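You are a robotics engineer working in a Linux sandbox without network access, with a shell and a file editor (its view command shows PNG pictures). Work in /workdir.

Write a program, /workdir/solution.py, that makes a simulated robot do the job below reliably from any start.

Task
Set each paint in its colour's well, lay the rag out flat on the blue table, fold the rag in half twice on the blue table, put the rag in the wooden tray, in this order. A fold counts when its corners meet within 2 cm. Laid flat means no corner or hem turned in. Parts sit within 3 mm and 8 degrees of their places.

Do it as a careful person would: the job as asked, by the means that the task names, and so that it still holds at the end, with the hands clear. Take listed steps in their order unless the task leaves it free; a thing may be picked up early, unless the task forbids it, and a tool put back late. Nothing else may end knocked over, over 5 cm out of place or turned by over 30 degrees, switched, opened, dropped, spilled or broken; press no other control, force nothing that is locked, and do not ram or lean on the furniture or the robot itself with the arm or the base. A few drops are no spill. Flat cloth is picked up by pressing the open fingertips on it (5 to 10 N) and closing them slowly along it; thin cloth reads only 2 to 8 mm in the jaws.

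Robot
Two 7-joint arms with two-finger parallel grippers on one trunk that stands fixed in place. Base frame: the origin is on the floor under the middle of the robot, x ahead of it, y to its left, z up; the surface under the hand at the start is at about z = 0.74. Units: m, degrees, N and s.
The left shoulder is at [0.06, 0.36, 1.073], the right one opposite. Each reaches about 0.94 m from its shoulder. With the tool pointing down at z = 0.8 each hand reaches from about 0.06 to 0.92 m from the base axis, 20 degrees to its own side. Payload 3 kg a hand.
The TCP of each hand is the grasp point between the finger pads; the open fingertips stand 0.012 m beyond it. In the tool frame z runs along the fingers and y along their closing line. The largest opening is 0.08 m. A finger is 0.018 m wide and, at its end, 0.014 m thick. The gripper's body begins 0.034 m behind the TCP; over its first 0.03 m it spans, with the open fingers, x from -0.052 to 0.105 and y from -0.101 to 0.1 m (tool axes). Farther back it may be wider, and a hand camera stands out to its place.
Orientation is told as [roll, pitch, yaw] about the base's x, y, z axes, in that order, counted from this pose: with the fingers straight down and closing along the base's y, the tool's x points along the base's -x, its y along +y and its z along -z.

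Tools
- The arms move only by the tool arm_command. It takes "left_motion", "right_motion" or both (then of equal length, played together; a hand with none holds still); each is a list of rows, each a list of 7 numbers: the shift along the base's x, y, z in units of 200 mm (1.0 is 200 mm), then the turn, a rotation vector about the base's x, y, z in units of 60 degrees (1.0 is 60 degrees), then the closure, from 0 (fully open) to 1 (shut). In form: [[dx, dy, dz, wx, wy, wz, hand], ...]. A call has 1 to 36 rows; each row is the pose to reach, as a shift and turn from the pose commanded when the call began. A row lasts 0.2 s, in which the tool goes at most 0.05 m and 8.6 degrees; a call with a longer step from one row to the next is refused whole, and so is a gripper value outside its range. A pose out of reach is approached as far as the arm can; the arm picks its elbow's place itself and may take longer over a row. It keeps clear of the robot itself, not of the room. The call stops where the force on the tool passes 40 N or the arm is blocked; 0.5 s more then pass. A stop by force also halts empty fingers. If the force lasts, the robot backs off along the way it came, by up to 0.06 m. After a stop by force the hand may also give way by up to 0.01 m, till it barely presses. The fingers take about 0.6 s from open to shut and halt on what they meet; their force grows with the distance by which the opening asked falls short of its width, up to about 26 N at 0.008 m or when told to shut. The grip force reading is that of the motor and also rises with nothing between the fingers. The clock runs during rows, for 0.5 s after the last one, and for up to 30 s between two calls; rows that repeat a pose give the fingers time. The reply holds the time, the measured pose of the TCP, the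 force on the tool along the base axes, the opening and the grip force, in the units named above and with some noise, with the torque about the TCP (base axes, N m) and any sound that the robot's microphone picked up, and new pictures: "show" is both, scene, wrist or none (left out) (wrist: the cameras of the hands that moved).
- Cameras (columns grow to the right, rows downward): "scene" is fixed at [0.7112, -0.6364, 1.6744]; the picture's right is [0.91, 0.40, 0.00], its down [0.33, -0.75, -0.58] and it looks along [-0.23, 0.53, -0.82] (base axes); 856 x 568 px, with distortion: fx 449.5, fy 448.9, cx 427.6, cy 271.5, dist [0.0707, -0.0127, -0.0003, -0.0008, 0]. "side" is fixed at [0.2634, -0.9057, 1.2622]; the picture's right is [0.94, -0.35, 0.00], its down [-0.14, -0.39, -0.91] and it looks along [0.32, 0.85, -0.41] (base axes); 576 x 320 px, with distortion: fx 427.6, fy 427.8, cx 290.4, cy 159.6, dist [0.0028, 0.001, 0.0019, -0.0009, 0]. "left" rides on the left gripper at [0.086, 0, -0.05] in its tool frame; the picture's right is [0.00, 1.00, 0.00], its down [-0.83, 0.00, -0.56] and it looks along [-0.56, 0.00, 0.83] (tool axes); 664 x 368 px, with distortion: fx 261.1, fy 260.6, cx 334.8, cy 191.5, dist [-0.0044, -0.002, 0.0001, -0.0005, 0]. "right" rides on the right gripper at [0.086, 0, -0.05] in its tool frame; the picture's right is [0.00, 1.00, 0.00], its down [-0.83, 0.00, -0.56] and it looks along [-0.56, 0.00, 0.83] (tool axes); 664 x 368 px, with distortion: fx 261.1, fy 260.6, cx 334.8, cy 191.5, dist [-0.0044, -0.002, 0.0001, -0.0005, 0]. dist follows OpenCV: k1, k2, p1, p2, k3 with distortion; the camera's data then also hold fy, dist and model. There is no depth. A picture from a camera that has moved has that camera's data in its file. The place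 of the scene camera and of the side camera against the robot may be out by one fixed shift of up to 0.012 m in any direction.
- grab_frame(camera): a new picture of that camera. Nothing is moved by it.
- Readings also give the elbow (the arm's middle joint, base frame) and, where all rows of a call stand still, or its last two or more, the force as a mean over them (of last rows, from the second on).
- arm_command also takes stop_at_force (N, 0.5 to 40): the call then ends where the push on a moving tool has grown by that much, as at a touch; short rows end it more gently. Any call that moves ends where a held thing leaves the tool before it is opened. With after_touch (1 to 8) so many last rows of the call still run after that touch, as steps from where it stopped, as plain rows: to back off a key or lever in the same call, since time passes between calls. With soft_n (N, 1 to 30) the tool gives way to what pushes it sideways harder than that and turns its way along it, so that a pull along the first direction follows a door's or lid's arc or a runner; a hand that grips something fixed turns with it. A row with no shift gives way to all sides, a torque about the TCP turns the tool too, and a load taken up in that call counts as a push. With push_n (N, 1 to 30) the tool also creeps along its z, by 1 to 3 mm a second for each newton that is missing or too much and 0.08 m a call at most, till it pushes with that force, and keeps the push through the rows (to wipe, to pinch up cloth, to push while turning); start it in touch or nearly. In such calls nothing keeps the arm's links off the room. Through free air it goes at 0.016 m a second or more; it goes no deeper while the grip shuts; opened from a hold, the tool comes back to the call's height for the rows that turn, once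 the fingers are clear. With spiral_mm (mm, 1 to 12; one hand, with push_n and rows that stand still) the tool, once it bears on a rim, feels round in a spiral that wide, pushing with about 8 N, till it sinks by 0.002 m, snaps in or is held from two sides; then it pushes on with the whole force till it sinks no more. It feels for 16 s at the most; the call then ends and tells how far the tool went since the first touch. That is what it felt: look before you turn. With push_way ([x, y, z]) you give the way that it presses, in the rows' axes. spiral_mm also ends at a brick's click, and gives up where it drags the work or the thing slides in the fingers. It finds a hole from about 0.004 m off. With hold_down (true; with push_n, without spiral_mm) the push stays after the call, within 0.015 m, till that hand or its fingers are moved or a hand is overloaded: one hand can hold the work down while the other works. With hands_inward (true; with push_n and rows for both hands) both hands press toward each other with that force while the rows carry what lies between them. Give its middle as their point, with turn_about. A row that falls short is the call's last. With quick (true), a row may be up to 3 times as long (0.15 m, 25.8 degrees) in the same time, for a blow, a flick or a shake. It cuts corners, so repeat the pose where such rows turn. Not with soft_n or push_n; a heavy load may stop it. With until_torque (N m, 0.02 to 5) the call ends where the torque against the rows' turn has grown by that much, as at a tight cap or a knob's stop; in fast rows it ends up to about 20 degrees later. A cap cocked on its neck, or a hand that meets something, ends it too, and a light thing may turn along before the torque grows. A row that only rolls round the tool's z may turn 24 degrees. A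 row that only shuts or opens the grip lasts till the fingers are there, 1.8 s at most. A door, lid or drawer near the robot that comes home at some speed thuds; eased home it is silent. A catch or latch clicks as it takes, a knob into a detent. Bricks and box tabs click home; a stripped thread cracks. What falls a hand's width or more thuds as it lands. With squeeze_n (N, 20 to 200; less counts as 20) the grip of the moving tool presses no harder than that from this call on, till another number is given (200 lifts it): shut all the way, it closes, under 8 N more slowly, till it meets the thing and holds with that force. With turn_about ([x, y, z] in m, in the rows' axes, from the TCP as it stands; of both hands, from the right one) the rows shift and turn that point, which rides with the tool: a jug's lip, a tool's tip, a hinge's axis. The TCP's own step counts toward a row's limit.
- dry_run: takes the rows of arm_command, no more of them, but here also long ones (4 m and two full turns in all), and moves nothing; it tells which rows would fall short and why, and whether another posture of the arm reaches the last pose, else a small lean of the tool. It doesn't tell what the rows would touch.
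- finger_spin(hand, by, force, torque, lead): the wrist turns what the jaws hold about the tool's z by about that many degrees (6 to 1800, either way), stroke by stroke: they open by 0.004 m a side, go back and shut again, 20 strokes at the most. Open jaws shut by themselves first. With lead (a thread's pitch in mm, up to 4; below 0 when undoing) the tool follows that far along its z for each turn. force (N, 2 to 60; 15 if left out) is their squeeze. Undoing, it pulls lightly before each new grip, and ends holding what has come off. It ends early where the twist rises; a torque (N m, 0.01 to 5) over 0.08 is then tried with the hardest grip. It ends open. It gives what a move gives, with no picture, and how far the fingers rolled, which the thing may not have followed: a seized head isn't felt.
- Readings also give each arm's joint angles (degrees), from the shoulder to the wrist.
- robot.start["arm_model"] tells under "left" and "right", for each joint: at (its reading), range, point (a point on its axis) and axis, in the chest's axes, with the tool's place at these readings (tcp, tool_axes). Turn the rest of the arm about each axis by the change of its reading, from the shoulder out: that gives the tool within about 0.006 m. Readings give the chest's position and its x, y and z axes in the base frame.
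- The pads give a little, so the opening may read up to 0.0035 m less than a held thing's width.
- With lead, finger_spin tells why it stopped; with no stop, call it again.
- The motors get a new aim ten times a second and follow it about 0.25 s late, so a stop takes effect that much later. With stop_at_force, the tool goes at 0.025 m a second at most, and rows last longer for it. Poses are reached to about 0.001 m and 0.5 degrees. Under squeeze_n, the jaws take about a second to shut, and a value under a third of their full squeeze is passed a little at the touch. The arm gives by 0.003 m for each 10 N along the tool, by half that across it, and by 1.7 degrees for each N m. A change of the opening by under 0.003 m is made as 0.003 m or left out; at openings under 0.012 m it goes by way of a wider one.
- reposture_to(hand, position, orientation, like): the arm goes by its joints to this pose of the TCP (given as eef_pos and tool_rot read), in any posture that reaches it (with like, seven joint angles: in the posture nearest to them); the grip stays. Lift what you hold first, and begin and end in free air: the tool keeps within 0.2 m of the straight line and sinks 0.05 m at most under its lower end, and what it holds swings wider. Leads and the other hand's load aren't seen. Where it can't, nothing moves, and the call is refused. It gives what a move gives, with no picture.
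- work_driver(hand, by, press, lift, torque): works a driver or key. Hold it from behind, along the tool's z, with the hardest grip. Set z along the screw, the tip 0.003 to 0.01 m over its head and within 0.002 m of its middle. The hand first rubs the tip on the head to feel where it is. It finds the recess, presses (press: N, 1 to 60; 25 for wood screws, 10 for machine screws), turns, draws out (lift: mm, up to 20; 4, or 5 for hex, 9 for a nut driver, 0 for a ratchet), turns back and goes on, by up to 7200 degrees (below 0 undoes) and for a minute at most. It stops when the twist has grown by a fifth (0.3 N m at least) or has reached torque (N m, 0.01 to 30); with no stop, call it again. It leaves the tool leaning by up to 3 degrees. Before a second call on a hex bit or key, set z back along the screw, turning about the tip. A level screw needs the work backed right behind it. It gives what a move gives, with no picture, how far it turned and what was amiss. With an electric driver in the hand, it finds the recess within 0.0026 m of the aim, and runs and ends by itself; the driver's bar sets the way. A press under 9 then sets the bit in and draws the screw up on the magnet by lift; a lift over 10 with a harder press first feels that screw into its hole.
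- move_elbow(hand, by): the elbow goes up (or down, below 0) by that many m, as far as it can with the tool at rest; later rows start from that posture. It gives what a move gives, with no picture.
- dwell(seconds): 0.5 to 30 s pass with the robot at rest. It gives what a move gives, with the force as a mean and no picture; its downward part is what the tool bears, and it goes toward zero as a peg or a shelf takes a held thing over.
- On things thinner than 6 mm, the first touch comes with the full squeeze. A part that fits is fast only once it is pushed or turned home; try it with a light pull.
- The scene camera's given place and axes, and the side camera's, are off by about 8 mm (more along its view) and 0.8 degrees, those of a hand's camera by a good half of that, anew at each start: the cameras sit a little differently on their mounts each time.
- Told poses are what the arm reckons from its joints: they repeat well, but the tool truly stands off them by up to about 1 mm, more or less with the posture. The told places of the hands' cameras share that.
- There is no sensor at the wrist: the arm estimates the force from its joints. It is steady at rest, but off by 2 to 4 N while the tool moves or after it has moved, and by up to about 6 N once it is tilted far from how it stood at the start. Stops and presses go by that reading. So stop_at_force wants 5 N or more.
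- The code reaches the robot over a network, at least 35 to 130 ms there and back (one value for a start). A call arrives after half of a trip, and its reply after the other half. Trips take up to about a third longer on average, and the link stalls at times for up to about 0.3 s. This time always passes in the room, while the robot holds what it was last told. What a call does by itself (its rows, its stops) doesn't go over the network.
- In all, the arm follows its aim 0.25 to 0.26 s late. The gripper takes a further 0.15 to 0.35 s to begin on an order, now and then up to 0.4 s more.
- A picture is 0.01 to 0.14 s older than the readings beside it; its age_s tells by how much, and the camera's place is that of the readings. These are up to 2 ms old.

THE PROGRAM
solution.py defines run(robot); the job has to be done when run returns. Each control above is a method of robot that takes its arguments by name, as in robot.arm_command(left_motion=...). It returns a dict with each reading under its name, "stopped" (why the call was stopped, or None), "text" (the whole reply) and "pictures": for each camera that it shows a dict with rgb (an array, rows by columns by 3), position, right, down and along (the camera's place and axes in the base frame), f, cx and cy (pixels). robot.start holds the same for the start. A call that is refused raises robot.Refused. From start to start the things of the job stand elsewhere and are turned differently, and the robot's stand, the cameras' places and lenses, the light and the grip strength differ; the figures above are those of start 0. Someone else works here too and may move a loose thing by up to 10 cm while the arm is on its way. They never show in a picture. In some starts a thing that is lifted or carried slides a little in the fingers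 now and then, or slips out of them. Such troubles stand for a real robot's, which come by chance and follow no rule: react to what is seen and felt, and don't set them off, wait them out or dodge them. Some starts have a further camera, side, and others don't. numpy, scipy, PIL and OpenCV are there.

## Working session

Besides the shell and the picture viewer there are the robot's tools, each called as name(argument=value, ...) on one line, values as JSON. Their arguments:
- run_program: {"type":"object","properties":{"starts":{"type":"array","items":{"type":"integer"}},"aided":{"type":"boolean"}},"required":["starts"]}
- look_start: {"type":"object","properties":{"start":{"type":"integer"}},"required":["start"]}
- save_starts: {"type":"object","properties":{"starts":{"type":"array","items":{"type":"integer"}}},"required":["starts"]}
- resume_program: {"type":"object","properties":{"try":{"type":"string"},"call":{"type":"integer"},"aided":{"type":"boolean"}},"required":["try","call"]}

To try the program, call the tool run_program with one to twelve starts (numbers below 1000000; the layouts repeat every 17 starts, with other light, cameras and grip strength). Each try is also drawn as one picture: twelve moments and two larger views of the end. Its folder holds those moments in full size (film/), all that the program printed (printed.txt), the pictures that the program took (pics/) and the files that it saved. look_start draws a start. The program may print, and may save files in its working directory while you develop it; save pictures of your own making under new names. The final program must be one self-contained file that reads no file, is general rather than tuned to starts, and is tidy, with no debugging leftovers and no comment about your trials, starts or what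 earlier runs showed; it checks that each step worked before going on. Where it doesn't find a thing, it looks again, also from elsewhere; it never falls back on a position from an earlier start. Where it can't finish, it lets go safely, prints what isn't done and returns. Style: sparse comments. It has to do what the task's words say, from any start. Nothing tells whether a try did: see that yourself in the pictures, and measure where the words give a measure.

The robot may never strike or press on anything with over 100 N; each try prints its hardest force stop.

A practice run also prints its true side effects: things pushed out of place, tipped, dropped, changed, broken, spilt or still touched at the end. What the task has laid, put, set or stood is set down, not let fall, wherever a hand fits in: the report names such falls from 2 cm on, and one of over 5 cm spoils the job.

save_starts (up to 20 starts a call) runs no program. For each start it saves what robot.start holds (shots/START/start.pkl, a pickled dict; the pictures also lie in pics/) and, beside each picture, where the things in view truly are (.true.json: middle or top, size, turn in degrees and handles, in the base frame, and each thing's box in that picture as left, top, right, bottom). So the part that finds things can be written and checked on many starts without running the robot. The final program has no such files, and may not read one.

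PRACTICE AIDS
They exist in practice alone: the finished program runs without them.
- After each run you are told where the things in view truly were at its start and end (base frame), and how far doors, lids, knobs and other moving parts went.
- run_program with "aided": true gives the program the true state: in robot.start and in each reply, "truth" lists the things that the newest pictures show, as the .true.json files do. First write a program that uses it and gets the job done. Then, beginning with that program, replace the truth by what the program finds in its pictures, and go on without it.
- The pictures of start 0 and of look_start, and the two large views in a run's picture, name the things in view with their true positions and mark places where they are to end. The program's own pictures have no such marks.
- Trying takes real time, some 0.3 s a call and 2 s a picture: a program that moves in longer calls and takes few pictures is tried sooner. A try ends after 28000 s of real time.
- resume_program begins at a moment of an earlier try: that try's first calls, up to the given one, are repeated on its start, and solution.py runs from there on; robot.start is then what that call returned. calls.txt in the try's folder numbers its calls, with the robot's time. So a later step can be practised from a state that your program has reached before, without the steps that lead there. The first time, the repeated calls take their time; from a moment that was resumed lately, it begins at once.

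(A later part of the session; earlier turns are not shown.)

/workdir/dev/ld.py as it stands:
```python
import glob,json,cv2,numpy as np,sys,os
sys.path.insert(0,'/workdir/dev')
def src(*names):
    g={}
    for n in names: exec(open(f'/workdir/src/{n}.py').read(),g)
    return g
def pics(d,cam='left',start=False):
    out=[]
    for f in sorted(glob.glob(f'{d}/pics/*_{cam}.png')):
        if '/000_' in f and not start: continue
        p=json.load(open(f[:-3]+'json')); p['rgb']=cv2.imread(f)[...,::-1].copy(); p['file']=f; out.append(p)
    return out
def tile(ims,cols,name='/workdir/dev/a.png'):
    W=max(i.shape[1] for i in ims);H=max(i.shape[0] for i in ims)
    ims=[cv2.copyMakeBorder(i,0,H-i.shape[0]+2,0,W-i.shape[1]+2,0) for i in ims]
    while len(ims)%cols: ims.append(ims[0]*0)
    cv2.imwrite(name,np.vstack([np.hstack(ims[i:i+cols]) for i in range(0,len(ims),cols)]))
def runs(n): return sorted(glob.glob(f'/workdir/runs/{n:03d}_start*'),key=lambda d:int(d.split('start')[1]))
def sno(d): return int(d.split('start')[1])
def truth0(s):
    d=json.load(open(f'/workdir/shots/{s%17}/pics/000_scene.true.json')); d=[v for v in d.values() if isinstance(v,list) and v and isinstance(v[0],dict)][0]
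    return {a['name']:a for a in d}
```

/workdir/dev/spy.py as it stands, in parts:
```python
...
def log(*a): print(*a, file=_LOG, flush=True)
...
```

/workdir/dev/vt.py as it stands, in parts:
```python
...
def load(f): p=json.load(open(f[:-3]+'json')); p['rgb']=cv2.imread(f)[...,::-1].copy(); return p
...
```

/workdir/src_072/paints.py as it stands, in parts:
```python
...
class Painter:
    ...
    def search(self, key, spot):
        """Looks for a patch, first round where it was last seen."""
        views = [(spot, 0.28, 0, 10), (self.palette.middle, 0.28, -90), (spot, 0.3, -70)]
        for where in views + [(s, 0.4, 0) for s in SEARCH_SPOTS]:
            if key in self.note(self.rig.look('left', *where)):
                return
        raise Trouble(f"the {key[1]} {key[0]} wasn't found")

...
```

View /workdir/runs/073_start258/film.png

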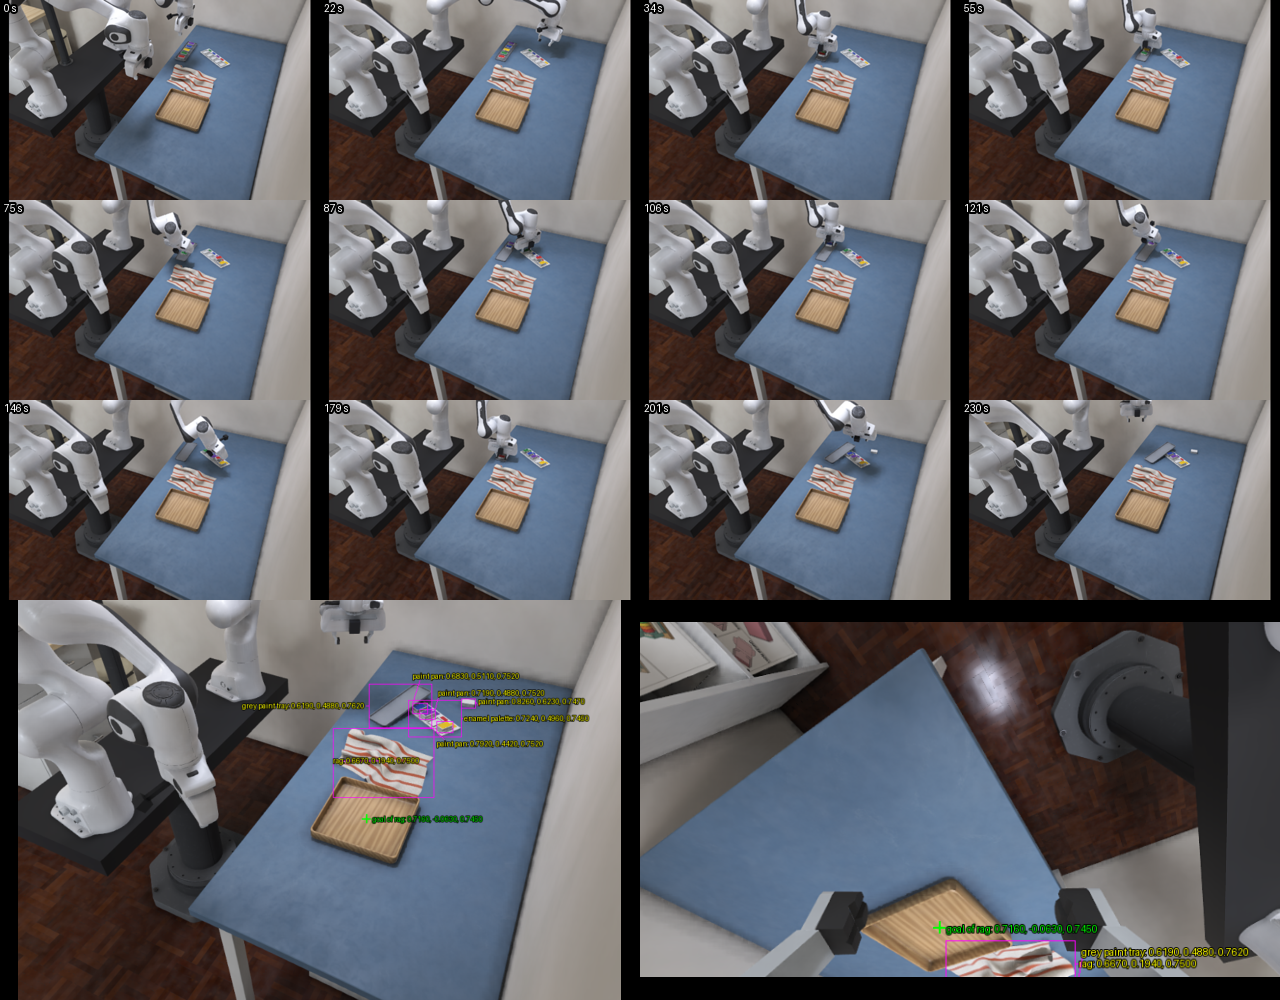

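```bash
cd /workdir; awk '/t=14[0-9]\./{f=1} f' runs/073_start258/log.txt | sed 's/np.float64//g; s/array//g' | cut -c1-200 | head -90
```

```text
#88 t=140.8 (3s) 14 
    l [0.7548, 0.5689, 0.8383] [-8.6, 25.8, 53.3] F=[-0.3, -1.0, 2.2] gap=0.0799 gf=0.0 q=[-22, 62, -1, 54, 21, 83, 27]
#89 pic left
#90 t=146.4 (5s) 24 
    l [0.755, 0.4069, 0.8404] [0.2, 34.0, -122.9] F=[-0.2, -2.4, 0.4] gap=0.0799 gf=0.1 q=[0, 39, -2, 102, -57, 32, -76]
#91 pic left
#92 t=148.3 (2s) 5 
    l [0.6286, 0.4873, 0.8405] [-0.3, 34.0, -122.6] F=[0.9, -1.8, 0.4] gap=0.0799 gf=0.1 q=[-1, 25, -12, 126, -75, 20, -64]
#93 pic left
check red [ 0.1 17. ] 5.2 -5.8
check yellow [0.7 0.2] 0.3 0.6
check green [0.1 0.8] 0.1 -0.0
check blue [ 0.2 -0.3] 0.1 -0.0
check purple [0.  0.2] 0.1 0.4
#94 t=154.0 (6s) 24 
    l [0.7549, 0.5697, 0.8378] [-8.5, 25.9, 53.2] F=[-2.0, -0.5, 2.0] gap=0.0799 gf=0.1 q=[-20, 63, -5, 53, 25, 84, 26]
#95 pic left
#96 t=157.7 (3s) 14 
    l [0.787, 0.4392, 0.8281] [9.2, 26.3, -33.9] F=[-1.1, -1.3, 1.0] gap=0.0619 gf=0.1 q=[4, 64, -8, 53, -15, 80, -32]
#97 pic left
#98 t=159.5 (1s) 5 
    l [0.7546, 0.4844, 0.79] [0.0, 0.0, -38.8] F=[-0.5, -0.3, 0.3] gap=0.0619 gf=0.1 q=[-13, 49, 3, 87, -3, 44, -47]
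#99 pic left
pan red (([0.7548, 0.4837]), 51.38866528299704, (0.04201313569005068), (0.02537016387265679), (1.0006659873980508)) (([0.7589, 0.4785]), 50.92094153599502, (0.04396101539928976), (0.026899136749420488
#100 t=161.9 (2s) 8 
    l [0.7863, 0.4423, 0.8271] [9.1, 26.4, -33.8] F=[-1.1, -0.8, 0.1] gap=0.0619 gf=0.1 q=[3, 64, -7, 53, -16, 80, -32]
#101 pic left
#102 t=163.7 (2s) 5 
    l [0.755, 0.4837, 0.7898] [0.3, 0.2, -38.4] F=[-0.7, -2.1, 1.5] gap=0.0619 gf=0.1 q=[-13, 49, 4, 87, -5, 44, -46]
#103 pic left
pan red (([0.7547, 0.4836]), 51.56478752331064, (0.04212263510987818), (0.02539743683799366), (1.0011993148197822)) (([0.7586, 0.479 ]), 50.75757097064382, (0.043780426447209475), (0.02690614296366458
#104 t=165.6 (2s) 1 stop_at_force=8
    l [0.7546, 0.4836, 0.7646] [0.1, -0.3, -38.4] F=[0.0, -0.7, 0.8] gap=0.0619 gf=0.0 q=[-13, 52, 4, 86, -4, 42, -46]
#105 t=166.8 (1s) 1 
    l [0.7546, 0.4837, 0.7647] [0.1, -0.3, -38.4] F=[0.1, -0.6, 0.8] gap=0.0476 gf=0.0 q=[-13, 52, 4, 86, -4, 42, -46]
#106 t=168.4 (3s) 3 squeeze_n=26
    l [0.7545, 0.4837, 0.7648] [0.1, -0.3, -38.4] F=[-0.3, -0.7, -0.4] gap=0.0432 gf=24.2 q=[-13, 52, 4, 86, -4, 42, -46]
#107 t=171.4 (4s) 12 
    l [0.5178, 0.3918, 0.7867] [-0.1, -0.3, -85.1] F=[-1.1, -1.6, -0.3] gap=0.0432 gf=23.3 q=[-21, 21, 14, 143, -16, 17, -77]
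#108 t=173.1 (2s) 1 stop_at_force=6
    l [0.518, 0.393, 0.7601] [-0.1, -0.3, -85.0] F=[-1.7, -0.4, -0.4] gap=0.0432 gf=23.4 q=[-19, 26, 11, 142, -19, 14, -75]
#109 t=178.9 (7s) 2 
    l [0.5181, 0.3932, 0.7597] [-0.2, -0.3, -85.1] F=[-1.3, -1.0, -0.6] gap=0.049 gf=0.0 q=[-19, 26, 11, 142, -19, 14, -76]
#110 t=179.7 (2s) 1 
    l [0.5182, 0.3932, 0.7992] [-0.2, -0.4, -85.0] F=[-0.5, 0.7, -1.5] gap=0.049 gf=0.1 q=[-23, 19, 16, 144, -15, 18, -79]
#111 t=184.3 (6s) 20 
    l [0.7547, 0.57, 0.839] [-8.5, 25.9, 53.0] F=[1.0, -0.5, -1.1] gap=0.05 gf=0.0 q=[-22, 63, 0, 53, 20, 83, 27]
#112 pic left
#113 t=186.9 (2s) 9 
    l [0.7563, 0.5159, 0.9466] [1.4, 18.3, 0.4] F=[-1.2, -0.8, 1.7] gap=0.0799 gf=0.0 q=[-10, 52, -1, 54, -4, 91, -11]
#114 pic left
#115 t=189.6 (2s) 9 
    l [0.754, 0.57, 0.8372] [-8.1, 25.9, 53.4] F=[0.5, -0.1, 1.8] gap=0.0799 gf=0.1 q=[-22, 63, 0, 53, 20, 83, 27]
#116 pic left
#117 t=194.4 (4s) 20 
    l [0.5221, 0.3312, 0.8205] [-0.1, 34.0, -85.1] F=[-0.4, -2.2, 0.3] gap=0.0629 gf=0.1 q=[4, 20, 8, 134, -49, 50, -33]
#118 pic left
#119 t=197.8 (3s) 13 
    l [0.5556, 0.3929, 0.9397] [-0.3, 24.0, -0.3] F=[-1.6, -0.6, 0.8] gap=0.0799 gf=0.1 q=[-6, 14, 2, 117, -2, 72, -2]
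#120 pic left
#121 t=201.1 (3s) 12 
    l [0.7398, 0.449, 0.9302] [0.4, 33.8, -89.9] F=[-0.1, -1.4, -0.1] gap=0.0799 gf=0.0 q=[-4, 34, 5, 94, -43, 60, -66]
#122 pic left
#123 t=203.3 (2s) 7 
    l [0.5425, 0.3224, 0.9505] [0.0, 34.0, -70.0] F=[-0.9, -2.4, -0.2] gap=0.0799 gf=0.0 q=[4, 10, 10, 125, -31, 70, -38]
#124 pic left
#125 t=206.2 (3s) 10 
    l [0.6544, 0.45, 1.0505] [0.0, 34.3, 0.2] F=[-1.1, -0.8, -0.1] gap=0.0799 gf=0.1 q=[-6, 36, -2, 68, -3, 110, -8]
#126 pic left
#127 t=208.1 (2s) 5 
    l [0.7125, 0.573, 1.0626] [5.2, 20.6, 2.4] F=[-0.3, -0.8, 0.2] gap=0.0799 gf=0.0 q=[-12, 44, -5, 53, -6, 102, -15]
#128 pic left
#129 t=210.6 (2s) 8 
    l [0.5337, 0.3494, 1.0508] [0.1, 33.8, 0.0] F=[-0.9, -0.9, 0.8] gap=0.0799 gf=0.0 q=[0, 10, 2, 107, 0, 97, 1]
#130 pic left
#131 t=212.8 (2s) 7 
    l [0.7205, 0.2159, 1.061] [-3.4, 22.6, -1.6] F=[-0.9, -1.2, 1.4] gap=0.0799 gf=0.1 q=[7, 44, 6, 51, 4, 106, 11]
#132 pic left
#133 t=216.4 (4s) 13 
    l [0.5345, 0.7012, 1.0508] [-0.1, 34.0, -0.1] F=[-0.4, -1.0, 0.7] gap=0.0799 gf=0.2 q=[-21, 27, -11, 83, -12, 99, -31]
#134 pic left
#135 t=220.8 (5s) 17 
    l [0.6324, 0.0153, 1.0531] [-2.9, 29.8, -1.4] F=[-1.1, -1.5, 0.5] gap=0.0799 gf=0.1 q=[20, 46, 12, 51, 8, 108, 30]
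#136 pic left
TROUBLE the red pan wasn't found
#137 t=222.2 (1s) 3 
    l [0.6325, 0.0158, 1.0533] [-2.9, 29.8, -1.4] F=[-0.9, -1.8, 1.1] gap=0.0799 gf=0.0 q=[20, 46, 12, 52, 8, 108, 30]
#138 t=223.4 (1s) 3 
    r [0.4499, -0.4204, 0.9995] [-0.1, -0.1, 60.0] F=[0.8, 1.3, -1.0] gap=0.0799 gf=0.1 q=[9, -22, -18, 152, -9, 49, -62]
#139 t=227.1 (4s) reposture_to hand=left position=[0.45, 0.42, 1.0] orientation=[0.0, 0.0, -59.99999999999999] like=[-5, -15, 0, 145, 0, 50, -60]
```

```bash
cd /workdir; cat > dev/pl.py <<'E'
import sys,re
L=open(sys.argv[1]+'/log.txt').read().split('\n'); a,b=float(sys.argv[2]),float(sys.argv[3]); t=0; o=[]
for l in L:
    m=re.match(r'#(\d+) t=([\d.]+) \(\d+s\) (.*)',l)
    if m: t=float(m[2])
    if not a<=t<=b or 'pic left' in l: continue
    l=re.sub(r'np.float64|array','',l); l=re.sub(r'(\d\.\d{4})\d+',r'\1',l)
    if m: o.append(f'#{m[1]} {t:.0f} {m[3]}')
    elif l.startswith('    l '): o[-1]+=re.sub(r' q=.*| F=\[.*?\]','',l[5:]).replace(', ',',')
    elif 'STOP' in l: o[-1]+=' STOP '+('LEFT' if 'left the' in l else '40N' if '40 N' in l else 'touch')
    else: o.append(l[:170])
print('\n'.join(x for x in o if not re.search(r'0\.(8[1-9]|9)\d*\] \[',x) or not x.startswith('#')))
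E
python dev/pl.py runs/073_start250 25 270
```

```text
#16 25 6  [0.5372,0.4595,0.7899] [-0.4,-0.1,-82.5] gap=0.0614 gf=0.1
pan red (([0.5378, 0.4593]), -172.1510, (0.0402), (0.0239), (1.0001)) (([0.5373, 0.4595]), -172.2605, (0.0408), (0.0252), (1.0018)) -82.1510 -101.2290 0
#18 27 1 stop_at_force=8 [0.5379,0.4589,0.7637] [0.0,0.0,-81.9] gap=0.0614 gf=0.0
#19 28 1  [0.5378,0.4589,0.7642] [0.0,0.0,-81.9] gap=0.0474 gf=0.1
#20 30 3 squeeze_n=26 [0.5378,0.4589,0.7642] [0.0,0.0,-81.9] gap=0.0434 gf=20.1
#21 31 2  [0.5383,0.4595,0.7866] [0.0,0.0,-81.9] gap=0.0434 gf=19.8
#22 32 8  [0.6354,0.542,0.7879] [0.2,0.1,-94.9] gap=0.0304 gf=0.0 STOP LEFT
#23 34 2  [0.6351,0.5423,0.7875] [0.2,0.1,-94.8] gap=0.0564 gf=0.1
#24 35 1  [0.6346,0.5419,0.8] [0.2,0.1,-94.8] gap=0.0564 gf=0.0
#29 44 6  [0.5325,0.5531,0.7906] [0.1,0.0,-86.5] gap=0.061 gf=0.1
pan yellow (([0.5327, 0.5524]), -176.4822, (0.0403), (0.0243), (0.9999)) (([0.5324, 0.5521]), -177.9751, (0.0408), (0.0255), (1.0030)) -86.4822 -101.2639 0
#31 46 1 stop_at_force=8 [0.5333,0.5521,0.7637] [0.1,0.0,-86.6] gap=0.061 gf=0.0
#32 47 1  [0.5334,0.5521,0.7637] [0.1,0.0,-86.6] gap=0.047 gf=0.0
#33 48 3 squeeze_n=26 [0.5334,0.5521,0.7637] [0.1,0.0,-86.6] gap=0.0434 gf=20.5
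#34 49 2  [0.5325,0.5516,0.7866] [0.1,0.0,-86.6] gap=0.0434 gf=19.8
#35 51 7  [0.6941,0.6273,0.7877] [-0.1,0.0,-101.1] gap=0.043 gf=20.5
over [0.0008]
#37 53 1 stop_at_force=6 [0.6938,0.6275,0.7716] [-0.1,0.0,-101.0] gap=0.043 gf=19.8 STOP touch
touch 0.0078 [0.0003 0.0001]
#38 55 5 push_n=9 push_way=[0, 0, -1] [0.6935,0.6276,0.7675] [-0.1,0.0,-101.1] gap=0.043 gf=19.9
seat 0.0037 [0.     0.0002]
#39 72 5 push_n=9 push_way=[0, 0, -1] spiral_mm=2 [0.6933,0.6278,0.767] [0.4,0.1,-100.7] gap=0.043 gf=19.7
    TEXT the left tool went since the first touch: [-0.0002, 0.0002, -0.0004]
seat 0.0032 [-0.0002  0.0004]
#40 74 2  [0.6934,0.6276,0.7671] [0.4,0.1,-100.8] gap=0.056 gf=0.0
#41 75 1  [0.6909,0.6306,0.7943] [0.0,-0.1,-101.3] gap=0.056 gf=0.0
#46 85 6  [0.5349,0.5058,0.7898] [0.2,0.0,-92.2] gap=0.061 gf=0.0
pan green (([0.535 , 0.5059]), 178.2221, (0.0402), (0.0239), (1.0026)) (([0.5346, 0.5055]), 177.7147, (0.0404), (0.0244), (1.0000)) 268.2221 -101.8547 0
#48 87 1 stop_at_force=8 [0.5357,0.5062,0.7673] [0.2,0.0,-91.7] gap=0.0608 gf=0.1 STOP 40N
#49 88 2  [0.5356,0.5062,0.7673] [0.2,0.0,-91.7] gap=0.056 gf=0.1
#50 89 1  [0.5349,0.5064,0.7998] [0.2,0.0,-91.6] gap=0.056 gf=0.0
#55 98 6  [0.5302,0.5986,0.7902] [-0.1,0.0,-82.2] gap=0.061 gf=0.0
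pan blue (([0.5298, 0.5987]), -171.9771, (0.0397), (0.0238), (1.0020)) (([0.5302, 0.5983]), -174.0271, (0.0395), (0.0237), (1.0051)) -81.9771 -101.8922 0
#57 100 1 stop_at_force=8 [0.53,0.5987,0.7642] [0.1,-0.1,-81.9] gap=0.061 gf=0.2
#58 101 1  [0.5301,0.5987,0.7641] [0.1,-0.1,-81.9] gap=0.047 gf=0.1
#59 103 3 squeeze_n=26 [0.5301,0.5987,0.764] [0.1,-0.2,-81.9] gap=0.0434 gf=20.0
#60 104 2  [0.53,0.5987,0.7872] [0.1,-0.1,-81.9] gap=0.0434 gf=20.2
#61 106 7  [0.6675,0.5004,0.7866] [0.0,0.2,-101.8] gap=0.0434 gf=20.1
over [0.0006 0.0005]
#63 108 1 stop_at_force=6 [0.6677,0.5014,0.7648] [-0.2,-0.3,-101.8] gap=0.0434 gf=20.2 STOP touch
touch 0.0008 [-0.0002  0.0005]
seat 0.0008 [-0.0002  0.0005]
seat 0.0008 [-0.0002  0.0005]
#64 109 2  [0.6677,0.5014,0.7648] [-0.2,-0.3,-101.8] gap=0.0564 gf=0.1
#65 110 1  [0.6675,0.5013,0.7993] [-0.2,-0.3,-101.8] gap=0.0564 gf=0.1
#70 119 6  [0.5272,0.6454,0.7902] [0.2,-0.2,-91.9] gap=0.061 gf=0.0
pan purple (([0.5274, 0.6453]), 178.0372, (0.0398), (0.0238), (1.0024)) (([0.5275, 0.6446]), 177.5901, (0.0400), (0.0240), (1.0002)) 268.0372 -101.8675 0
#72 121 1 stop_at_force=8 [0.5272,0.6456,0.7647] [-0.3,0.0,-91.9] gap=0.061 gf=0.1
#73 122 1  [0.5273,0.6456,0.7647] [-0.3,0.1,-91.9] gap=0.047 gf=0.0
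#74 123 3 squeeze_n=26 [0.5272,0.6456,0.7647] [-0.3,0.1,-91.9] gap=0.0434 gf=20.2
#75 124 2  [0.5272,0.645,0.7867] [-0.3,0.0,-91.9] gap=0.0434 gf=20.0
#76 126 8  [0.6769,0.5427,0.7866] [0.6,0.4,-101.8] gap=0.0434 gf=19.9
over [0.0008 0.0009]
#78 128 1 stop_at_force=6 [0.6769,0.5432,0.7656] [-0.1,0.0,-101.8] gap=0.0434 gf=20.0 STOP touch
touch 0.0008 [0.     0.0004]
seat 0.0008 [0.     0.0004]
seat 0.0008 [0.     0.0004]
#79 130 2  [0.6768,0.5432,0.7655] [-0.1,0.0,-101.8] gap=0.0564 gf=0.0
#80 130 1  [0.6766,0.5431,0.7991] [-0.5,-0.1,-101.9] gap=0.0564 gf=0.1
check red [-88.1 -68.2] -2.1 18.1
check blue [0.5 0.1] 0.4 0.1
check purple [ 0.5 -0.1] 0.5 0.0
check yellow [-0.3 -0.1] 1.0 1.3
#97 153 6  [0.598,0.5167,0.7905] [-0.1,0.2,-85.7] gap=0.0637 gf=0.0
pan red (([0.5976, 0.5164]), -176.0043, (0.0393), (0.0236), (1.0000)) (([0.5976, 0.5174]), 172.2707, (0.0404), (0.0251), (1.0013)) -86.0043 -101.8304 0
#99 155 1 stop_at_force=8 [0.5977,0.5161,0.771] [-0.1,-0.1,-86.3] gap=0.0609 gf=0.2 STOP touch
#100 156 2  [0.5976,0.5161,0.771] [-0.1,-0.1,-86.3] gap=0.0559 gf=0.0
#101 157 1  [0.5976,0.5158,0.7994] [0.0,-0.1,-86.3] gap=0.0559 gf=0.0
#106 165 6  [0.5362,0.5062,0.7904] [-0.1,-0.1,-91.8] gap=0.0619 gf=0.0
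pan green (([0.5361, 0.5057]), 178.2138, (0.0399), (0.0239), (1.0011)) (([0.5358, 0.5056]), 177.7575, (0.0403), (0.0246), (1.0008)) 268.2138 -101.8693 0
#108 167 1 stop_at_force=8 [0.5364,0.5051,0.7677] [0.0,0.0,-91.9] gap=0.0618 gf=0.1 STOP touch
#109 168 2  [0.5364,0.5051,0.7677] [-0.1,0.0,-91.8] gap=0.0557 gf=0.0
#110 170 1  [0.5356,0.5053,0.7997] [0.0,0.0,-91.8] gap=0.0557 gf=0.0
check red [-89.2 -68. ] -2.2 19.0
check yellow [-0.4  0.3] 1.0 1.2
check blue [ 0.2 -0. ] 0.3 -0.0
check purple [ 0.2 -0.3] 0.6 0.1
#127 192 6  [0.5972,0.5173,0.7903] [0.1,-0.1,-85.2] gap=0.0637 gf=0.0
pan red (([0.5968, 0.5168]), -175.2503, (0.0396), (0.0237), (0.9994)) (([0.5967, 0.5178]), 172.9873, (0.0404), (0.0252), (0.9997)) -85.2503 -101.8124 0
#129 194 1 stop_at_force=8 [0.5964,0.5165,0.7712] [-0.1,0.0,-85.1] gap=0.0613 gf=0.1 STOP touch
#130 195 2  [0.5967,0.5165,0.771] [0.0,0.0,-85.1] gap=0.0562 gf=0.2
#131 195 1  [0.5964,0.5168,0.7993] [0.0,0.0,-85.1] gap=0.0562 gf=0.1
#136 204 6  [0.5374,0.5057,0.7901] [0.1,0.0,-92.1] gap=0.061 gf=0.0
pan green (([0.5367, 0.5059]), 177.7198, (0.0399), (0.0238), (1.0015)) (([0.5365, 0.5057]), 177.0943, (0.0403), (0.0244), (1.0022)) 267.7198 -101.8650 0
#138 206 1 stop_at_force=8 [0.5366,0.5061,0.7681] [0.2,0.0,-92.0] gap=0.063 gf=0.0 STOP touch
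#139 208 2  [0.537,0.5059,0.7677] [0.1,0.0,-92.0] gap=0.0558 gf=0.1
#140 209 1  [0.5365,0.5058,0.8006] [0.2,0.0,-92.1] gap=0.0558 gf=0.1
check red [-89.4 -67.3] -2.5 19.1
check blue [0.2 0.2] 0.1 0.2
check purple [0.2 0. ] 0.3 0.3
check yellow [0.4 0.3] -0.2 1.4
#157 233 6  [0.5967,0.5176,0.7897] [-0.1,0.2,-85.2] gap=0.0618 gf=0.0
pan red (([0.5964, 0.5171]), -175.2269, (0.0396), (0.0238), (1.0008)) (([0.5963, 0.5185]), 173.1957, (0.0404), (0.0251), (1.0000)) -85.2269 -101.8315 0
#159 235 1 stop_at_force=8 [0.5963,0.517,0.771] [-0.1,0.2,-85.2] gap=0.0618 gf=0.1 STOP touch
#160 236 2  [0.5961,0.517,0.7711] [0.1,0.0,-85.2] gap=0.0557 gf=0.1
#161 237 1  [0.5956,0.5168,0.8002] [0.2,0.0,-85.2] gap=0.0558 gf=0.0
#166 246 6  [0.5362,0.5058,0.7894] [0.0,-0.1,-92.6] gap=0.0637 gf=0.1
pan green (([0.5364, 0.5056]), 177.4659, (0.0403), (0.0240), (1.0016)) (([0.5364, 0.5056]), 177.3121, (0.0405), (0.0247), (1.0000)) 267.4659 -101.8204 0
#168 248 1 stop_at_force=8 [0.537,0.5055,0.768] [0.3,0.2,-92.3] gap=0.0636 gf=0.0 STOP touch
#169 249 2  [0.5371,0.5053,0.7679] [-0.2,0.4,-92.4] gap=0.0556 gf=0.1
#170 250 1  [0.5367,0.5059,0.7989] [-0.1,0.4,-92.3] gap=0.0557 gf=0.2
check red [-89.5 -67.5] -2.0 18.3
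check yellow [-0.7 -0.1] 1.2 -11.7
check blue [ 0.2 -0.1] 0.5 -0.1
check purple [ 0.2 -0.4] 0.9 -0.1
```

```bash
cd /workdir; python dev/pl.py runs/073_start250 270 400; cd runs/073_start250; python - <<'E'
import json,glob
for n in sorted(int(f[6:-5]) for f in glob.glob('truth_*.json')):
    if n in (26,43,82,84,86,92,174,180,200,240):
        print(n,[(t['centre'],t.get('yaw'),{k:v for k,v in t.items() if 'tilt' in k or 'up' in k or 'lean' in k}) for t in json.load(open(f'truth_{n}.json')) if t['name']=='paint pan'])
print([t for t in json.load(open('truth_3.json')) if 'paint' in t['name']][:1], [t for t in json.load(open('truth_3.json')) if 'grey' in t['name'] or 'enamel' in t['name']])
E
ls pics | tail -60 | grep png | tr '\n' ' '
```

```text
#187 273 6  [0.597,0.5175,0.7898] [-0.3,0.3,-85.8] gap=0.0616 gf=0.0
pan red (([0.5965, 0.5174]), -175.9342, (0.0395), (0.0237), (0.9997)) (([0.5963, 0.5186]), 172.7615, (0.0403), (0.0251), (0.9995)) -85.9342 -101.8012 0
#189 275 1 stop_at_force=8 [0.5967,0.5167,0.7712] [0.0,0.0,-85.9] gap=0.0617 gf=0.2 STOP touch
#190 276 2  [0.5967,0.5166,0.7712] [0.1,0.0,-85.9] gap=0.0557 gf=0.1
#191 276 1  [0.5959,0.5167,0.7988] [0.0,0.0,-85.9] gap=0.0557 gf=0.1
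#196 285 6  [0.6937,0.6277,0.7897] [0.2,-0.5,-100.5] gap=0.0637 gf=0.0
pan yellow (([0.6939, 0.6278]), 169.3848, (0.0405), (0.0245), (1.0008)) (([0.6932, 0.6263]), 168.6848, (0.0414), (0.0257), (1.0014)) 259.3848 -101.8757 0
#198 287 1 stop_at_force=8 [0.6951,0.6279,0.7646] [-0.2,0.2,-100.5] gap=0.0637 gf=0.1
#199 288 1  [0.695,0.6279,0.7647] [-0.2,0.2,-100.5] gap=0.0467 gf=0.0
#200 290 3 squeeze_n=26 [0.6949,0.628,0.7647] [-0.2,0.2,-100.5] gap=0.0434 gf=20.1
#201 292 9  [0.6008,0.5842,0.787] [0.1,0.1,-92.7] gap=0.0297 gf=0.2 STOP LEFT
#202 293 2  [0.6008,0.5843,0.7872] [0.1,0.1,-92.7] gap=0.0557 gf=0.0
#203 294 1  [0.6006,0.5842,0.7993] [0.1,0.1,-92.7] gap=0.0557 gf=0.0
#208 303 6  [0.6328,0.5993,0.79] [0.4,0.2,-91.2] gap=0.0617 gf=0.1
pan yellow (([0.633 , 0.5997]), 178.6177, (0.0395), (0.0244), (1.0012)) (([0.6333, 0.5989]), 156.8331, (0.0418), (0.0252), (1.0021)) 268.6177 -101.9393 0
#210 305 1 stop_at_force=8 [0.6337,0.5996,0.7641] [0.0,-0.2,-91.2] gap=0.0617 gf=0.0
#211 306 1  [0.6338,0.5995,0.7642] [-0.4,0.0,-91.2] gap=0.0467 gf=0.1
#212 307 3 squeeze_n=26 [0.6338,0.5995,0.7641] [-0.4,0.0,-91.2] gap=0.044 gf=19.7
#213 308 2  [0.6335,0.5994,0.7871] [-0.4,0.0,-91.2] gap=0.044 gf=19.7
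#214 310 4  [0.6945,0.6256,0.7863] [0.2,0.1,-101.9] gap=0.044 gf=20.5
over [0.0008]
#216 311 1 stop_at_force=6 [0.6951,0.6266,0.7675] [-0.1,0.0,-102.2] gap=0.044 gf=19.7 STOP touch
touch 0.0033 [0.0002 0.0004]
#217 313 5 push_n=9 push_way=[0, 0, -1] [0.6956,0.6266,0.7664] [-0.3,0.2,-102.2] gap=0.0438 gf=20.2
seat 0.0022 [0.0007 0.0004]
seat 0.0022 [0.0007 0.0004]
#218 315 2  [0.6956,0.6265,0.7664] [-0.3,0.2,-102.2] gap=0.0558 gf=0.0
#219 315 1  [0.6943,0.6269,0.7953] [0.2,0.0,-102.2] gap=0.0558 gf=0.0
#224 325 6  [0.5371,0.5061,0.7905] [0.2,-0.1,-92.8] gap=0.0608 gf=0.0
pan green (([0.5367, 0.5059]), 177.5689, (0.0399), (0.0239), (1.0011)) (([0.5364, 0.5059]), 177.3985, (0.0403), (0.0244), (1.0017)) 267.5689 -102.0017 0
#226 327 1 stop_at_force=8 [0.5371,0.5061,0.768] [0.3,0.0,-92.3] gap=0.0629 gf=0.0 STOP touch
#227 328 2  [0.5371,0.5061,0.7679] [0.3,0.0,-92.3] gap=0.0558 gf=0.0
#228 329 1  [0.5365,0.5053,0.7992] [-0.1,0.0,-92.4] gap=0.0558 gf=0.0
check red [-90.3 -66.9] -2.3 18.7
check yellow [ 1.1 -0.2] 4.0 -0.3
check blue [0.3 0. ] 0.4 0.1
check purple [ 0.3 -0.2] 0.6 0.2
TROUBLE not in their wells: red, yellow, green
#242 349 3 
    r [0.4497, -0.4202, 0.9994] [0.0, 0.1, 60.0] F=[-1.5, -0.8, 1.6] gap=0.08 gf=0.1 q=[6, -22, -15, 152, -8, 49, -63]
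#245 354 reposture_to hand=right position=[0.45, -0.42, 1.0] orientation=[0.0, 0.0, 59.99999999999999] like=[-5, -15, 0, 145, 0, 50, -60]
    r [0.4501, -0.4202, 1.0002] [0.1, 0.1, 60.1] F=[-0.2, -1.1, 1.9] gap=0.08 gf=0.0 q=[-5, -21, -4, 152, -2, 49, -67]
#246 355 reposture_to hand=left position=[0.45, 0.42, 1.0] orientation=[0.0, 0.0, -59.99999999999999] like=[-5, -15, 0, 145, 0, 50, -60] [0.4501,0.4205,1.0] [0.1,0.0,-60.1] gap=0.0778 gf=0.1
#247 356 reposture_to hand=right position=[0.45, -0.42, 1.0] orientation=[0.0, 0.0, 59.99999999999999] like=[-5, -15, 0, 145, 0, 50, -60]
    r [0.4502, -0.4199, 1.0003] [0.1, 0.1, 60.0] F=[0.2, -0.7, 0.7] gap=0.08 gf=0.1 q=[-5, -21, -4, 152, -2, 49, -67]
N time 356.0 247 499

26 [([0.533, 0.552, 0.751], -87.0, {'tilt': 0}), ([0.597, 0.513, 0.75], -88.0, {'tilt': 7}), ([0.528, 0.645, 0.751], -92.0, {'tilt': 0}), ([0.53, 0.598, 0.751], -82.0, {'tilt': 0}), ([0.535, 0.505, 0.751], -92.0, {'tilt': 0})]
43 [([0.694, 0.627, 0.752], -101.0, {'tilt': 0}), ([0.598, 0.516, 0.75], -87.0, {'tilt': 7}), ([0.528, 0.645, 0.751], -92.0, {'tilt': 0}), ([0.53, 0.598, 0.751], -82.0, {'tilt': 0}), ([0.535, 0.505, 0.751], -92.0, {'tilt': 0})]
82 [([0.694, 0.627, 0.752], -101.0, {'tilt': 0}), ([0.598, 0.516, 0.75], -88.0, {'tilt': 7}), ([0.677, 0.542, 0.752], -102.0, {'tilt': 0}), ([0.668, 0.5, 0.752], -102.0, {'tilt': 0}), ([0.535, 0.505, 0.751], -92.0, {'tilt': 0})]
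84 [([0.694, 0.627, 0.752], -101.0, {'tilt': 0}), ([0.598, 0.516, 0.75], -88.0, {'tilt': 7}), ([0.677, 0.542, 0.752], -102.0, {'tilt': 0}), ([0.668, 0.5, 0.752], -102.0, {'tilt': 0}), ([0.535, 0.505, 0.751], -92.0, {'tilt': 0})]
86 [([0.694, 0.627, 0.752], -101.0, {'tilt': 0}), ([0.598, 0.516, 0.75], -88.0, {'tilt': 7}), ([0.677, 0.542, 0.752], -102.0, {'tilt': 0}), ([0.668, 0.5, 0.752], -102.0, {'tilt': 0}), ([0.535, 0.505, 0.751], -92.0, {'tilt': 0})]
92 [([0.694, 0.627, 0.752], -101.0, {'tilt': 0}), ([0.598, 0.516, 0.75], -88.0, {'tilt': 7}), ([0.677, 0.542, 0.752], -102.0, {'tilt': 0}), ([0.668, 0.5, 0.752], -102.0, {'tilt': 0}), ([0.535, 0.505, 0.751], -92.0, {'tilt': 0})]
174 [([0.694, 0.627, 0.752], -101.0, {'tilt': 0}), ([0.597, 0.517, 0.75], -88.0, {'tilt': 6}), ([0.677, 0.542, 0.752], -102.0, {'tilt': 0}), ([0.668, 0.5, 0.752], -102.0, {'tilt': 0}), ([0.536, 0.505, 0.751], -93.0, {'tilt': 0})]
180 [([0.694, 0.627, 0.752], -101.0, {'tilt': 0}), ([0.597, 0.517, 0.75], -88.0, {'tilt': 6}), ([0.677, 0.542, 0.752], -102.0, {'tilt': 0}), ([0.668, 0.5, 0.752], -102.0, {'tilt': 0}), ([0.536, 0.505, 0.751], -93.0, {'tilt': 0})]
240 [([0.697, 0.626, 0.755], -102.0, {'tilt': 7}), ([0.596, 0.517, 0.75], -87.0, {'tilt': 6}), ([0.677, 0.542, 0.752], -102.0, {'tilt': 0}), ([0.668, 0.5, 0.752], -102.0, {'tilt': 0}), ([0.537, 0.505, 0.751], -93.0, {'tilt': 0})]
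[{'name': 'paint pan', 'centre': [0.533, 0.552, 0.751], 'size': [0.028, 0.044, 0.015], 'yaw': -87.0, 'tilt': 0, 'foot_top_z': [0.744, 0.759]}] [{'name': 'enamel palette', 'centre': [0.667, 0.545, 0.745], 'size': [0.224, 0.084, 0.01], 'yaw': -101.0, 'tilt': 0, 'foot_top_z': [0.74, 0.75]}, {'name': 'grey paint tray', 'centre': [0.533, 0.552, 0.745], 'size': [0.25, 0.08, 0.011], 'yaw': -87.0, 'tilt': 0, 'foot_top_z': [0.74, 0.751]}]
184_left.png 186_left.png 192_left.png 194_left.png 196_left.png 202_left.png 204_left.png 206_left.png 208_left.png 210_left.png 212_left.png 215_left.png 217_left.png 219_left.png 224_left.png 227_left.png 229_left.png 237_left.png 240_left.png 242_left.png 248_left.png 255_left.png 257_left.png 259_left.png 264_left.png 266_left.png 269_left.png 271_left.png 273_left.png 275_left.png 
```

```bash
cd /workdir; cat > dev/slips.py <<'E'
from ld import *
import re
tot=0; ns=0; seen=set()
for d in sorted(glob.glob('/workdir/runs/0[2-9][0-9]_start*')):
    if int(d.split('/')[-1][:3])<int(sys.argv[1]): continue
    try: L=open(d+'/log.txt').read().split('\n')
    except: continue
    if not any(l.startswith('over') for l in L): continue
    end=next((i for i,l in enumerate(L) if l.startswith(('N table','TRAY'))),len(L)); L=L[:end]
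    ev=[]; k=0; tg=None; ns+=1
    for i,l in enumerate(L):
        m=re.match(r'#(\d+) t=([\d.]+)',l)
        if m: n,t=int(m[1]),float(m[2])
        if l.startswith('pan '): col=l.split()[1]
        if l.startswith('    l '):
            p=np.array(eval(re.search(r'\[.*?\]',l)[0]))
            g=float(re.search(r'gap=([\d.]+)',l)[1])
            if 'squeeze_n' in L[i-1] and 0.04<g<0.048: k+=1; tg,pg=t,p
        if 'left the tool' in l and tg:
            tf=sorted(int(f.split('_')[-1][:-5]) for f in glob.glob(d+'/truth_*.json')); s=''
            for x in [x for x in tf if x>n][:4]:
                P=[q for q in json.load(open(f'{d}/truth_{x}.json')) if q['name']=='paint pan']
                c=[q for q in P if q['tilt']>1 or abs(q['centre'][2]-0.7515)>0.001]
                if c: s=[(q['centre'][2],q['tilt'],round(np.linalg.norm(np.array(q['centre'][:2])-pg[:2]),3)) for q in c]
            ev.append(f'[{k} {col} dt={t-tg:.1f} d={np.linalg.norm(p[:2]-pg[:2]):.3f} {s}]')
    tot+=k
    if ev: print(d.split('/')[-1],k,*ev)
print(ns,tot)
E
cd dev; python slips.py 20
```

```text
033_start3 6 [3 green dt=2.9 d=0.119 [(0.779, 0, np.float64(0.179)), (0.747, 0, np.float64(0.097))]]
033_start6 6 [5 purple dt=3.4 d=0.232 [(0.75, 7, np.float64(0.198))]]
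064_start234 8 [2 yellow dt=3.0 d=0.234 [(0.754, 16, np.float64(0.202)), (0.774, 0, np.float64(0.145))]]
065_start234 7 [4 blue dt=3.0 d=0.191 [(0.774, 0, np.float64(0.218)), (0.755, 22, np.float64(0.169))]]
073_start245 7 [5 purple dt=1.2 d=0.001 ]
073_start250 6 [1 red dt=2.5 d=0.128 [(0.773, 1, np.float64(0.23)), (0.75, 7, np.float64(0.08))]] [5 yellow dt=2.0 d=0.104 [(0.775, 9, np.float64(0.003)), (0.75, 6, np.float64(0.148))]]
073_start258 6 [1 red dt=3.9 d=0.248 [(0.757, 0, np.float64(0.253))]]
073_start259 7 [1 red dt=1.2 d=0.000 [(0.776, 0, np.float64(0.189))]]
83 451
```

```bash
cd /workdir; awk '/^#17[0-9] /{f=1} /^#18[3-9]/{f=0} f' runs/073_start250/log.txt | grep -v "^    " | cut -c1-100; cat > dev/u1.py <<'E'
from ld import *
g=src('core','see','patch'); d='/workdir/runs/073_start250'
P=pics(d); print(len(P)); import re
L=open(d+'/log.txt').read(); ns=[int(x) for x in re.findall(r'#(\d+) pic left',L)]; print(len(ns))
err=np.array(re.findall(r'calib \[(.*?)\]',L)[-1].split(),float); ims=[]
for n,p in zip(ns,P):
    if 174<=n<=186:
        f=g['find_patches'](g['View'](p,err),0.05); print(n,{k[1]:np.round(v[1:],4) for k,v in f.items() if k[0]=='pan' and k[1]=='yellow'})
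    if n in (178,180,182,188): ims.append(p['rgb'][...,::-1])
tile(ims,2)
E
cd dev; python u1.py
```

```text
#170 t=249.9 (1s) 1 
#171 t=253.3 (3s) 14 
#172 pic left
#173 t=255.0 (2s) 4 
#174 pic left
#175 t=256.8 (1s) 5 
#176 pic left
check red [-89.5 -67.5] -2.0 18.3
check yellow [-0.7 -0.1] 1.2 -11.7
check blue [ 0.2 -0.1] 0.5 -0.1
check purple [ 0.2 -0.4] 0.9 -0.1
#177 t=258.6 (1s) 5 
#178 pic left
#179 t=261.9 (3s) 12 
#180 pic left
#181 t=265.3 (3s) 13 
#182 pic left
84
84
174 {'yellow': array([1.691275e+02, 4.050000e-02, 2.440000e-02, 1.001900e+00])}
176 {'yellow': array([1.564621e+02, 3.660000e-02, 2.340000e-02, 9.527000e-01])}
178 {'yellow': array([1.693757e+02, 4.080000e-02, 2.510000e-02, 1.003000e+00])}
180 {}
182 {'yellow': array([1.69375e+02, 3.99000e-02, 2.44000e-02, 1.00380e+00])}
184 {'yellow': array([1.691406e+02, 4.050000e-02, 2.480000e-02, 1.001500e+00])}
186 {}
```

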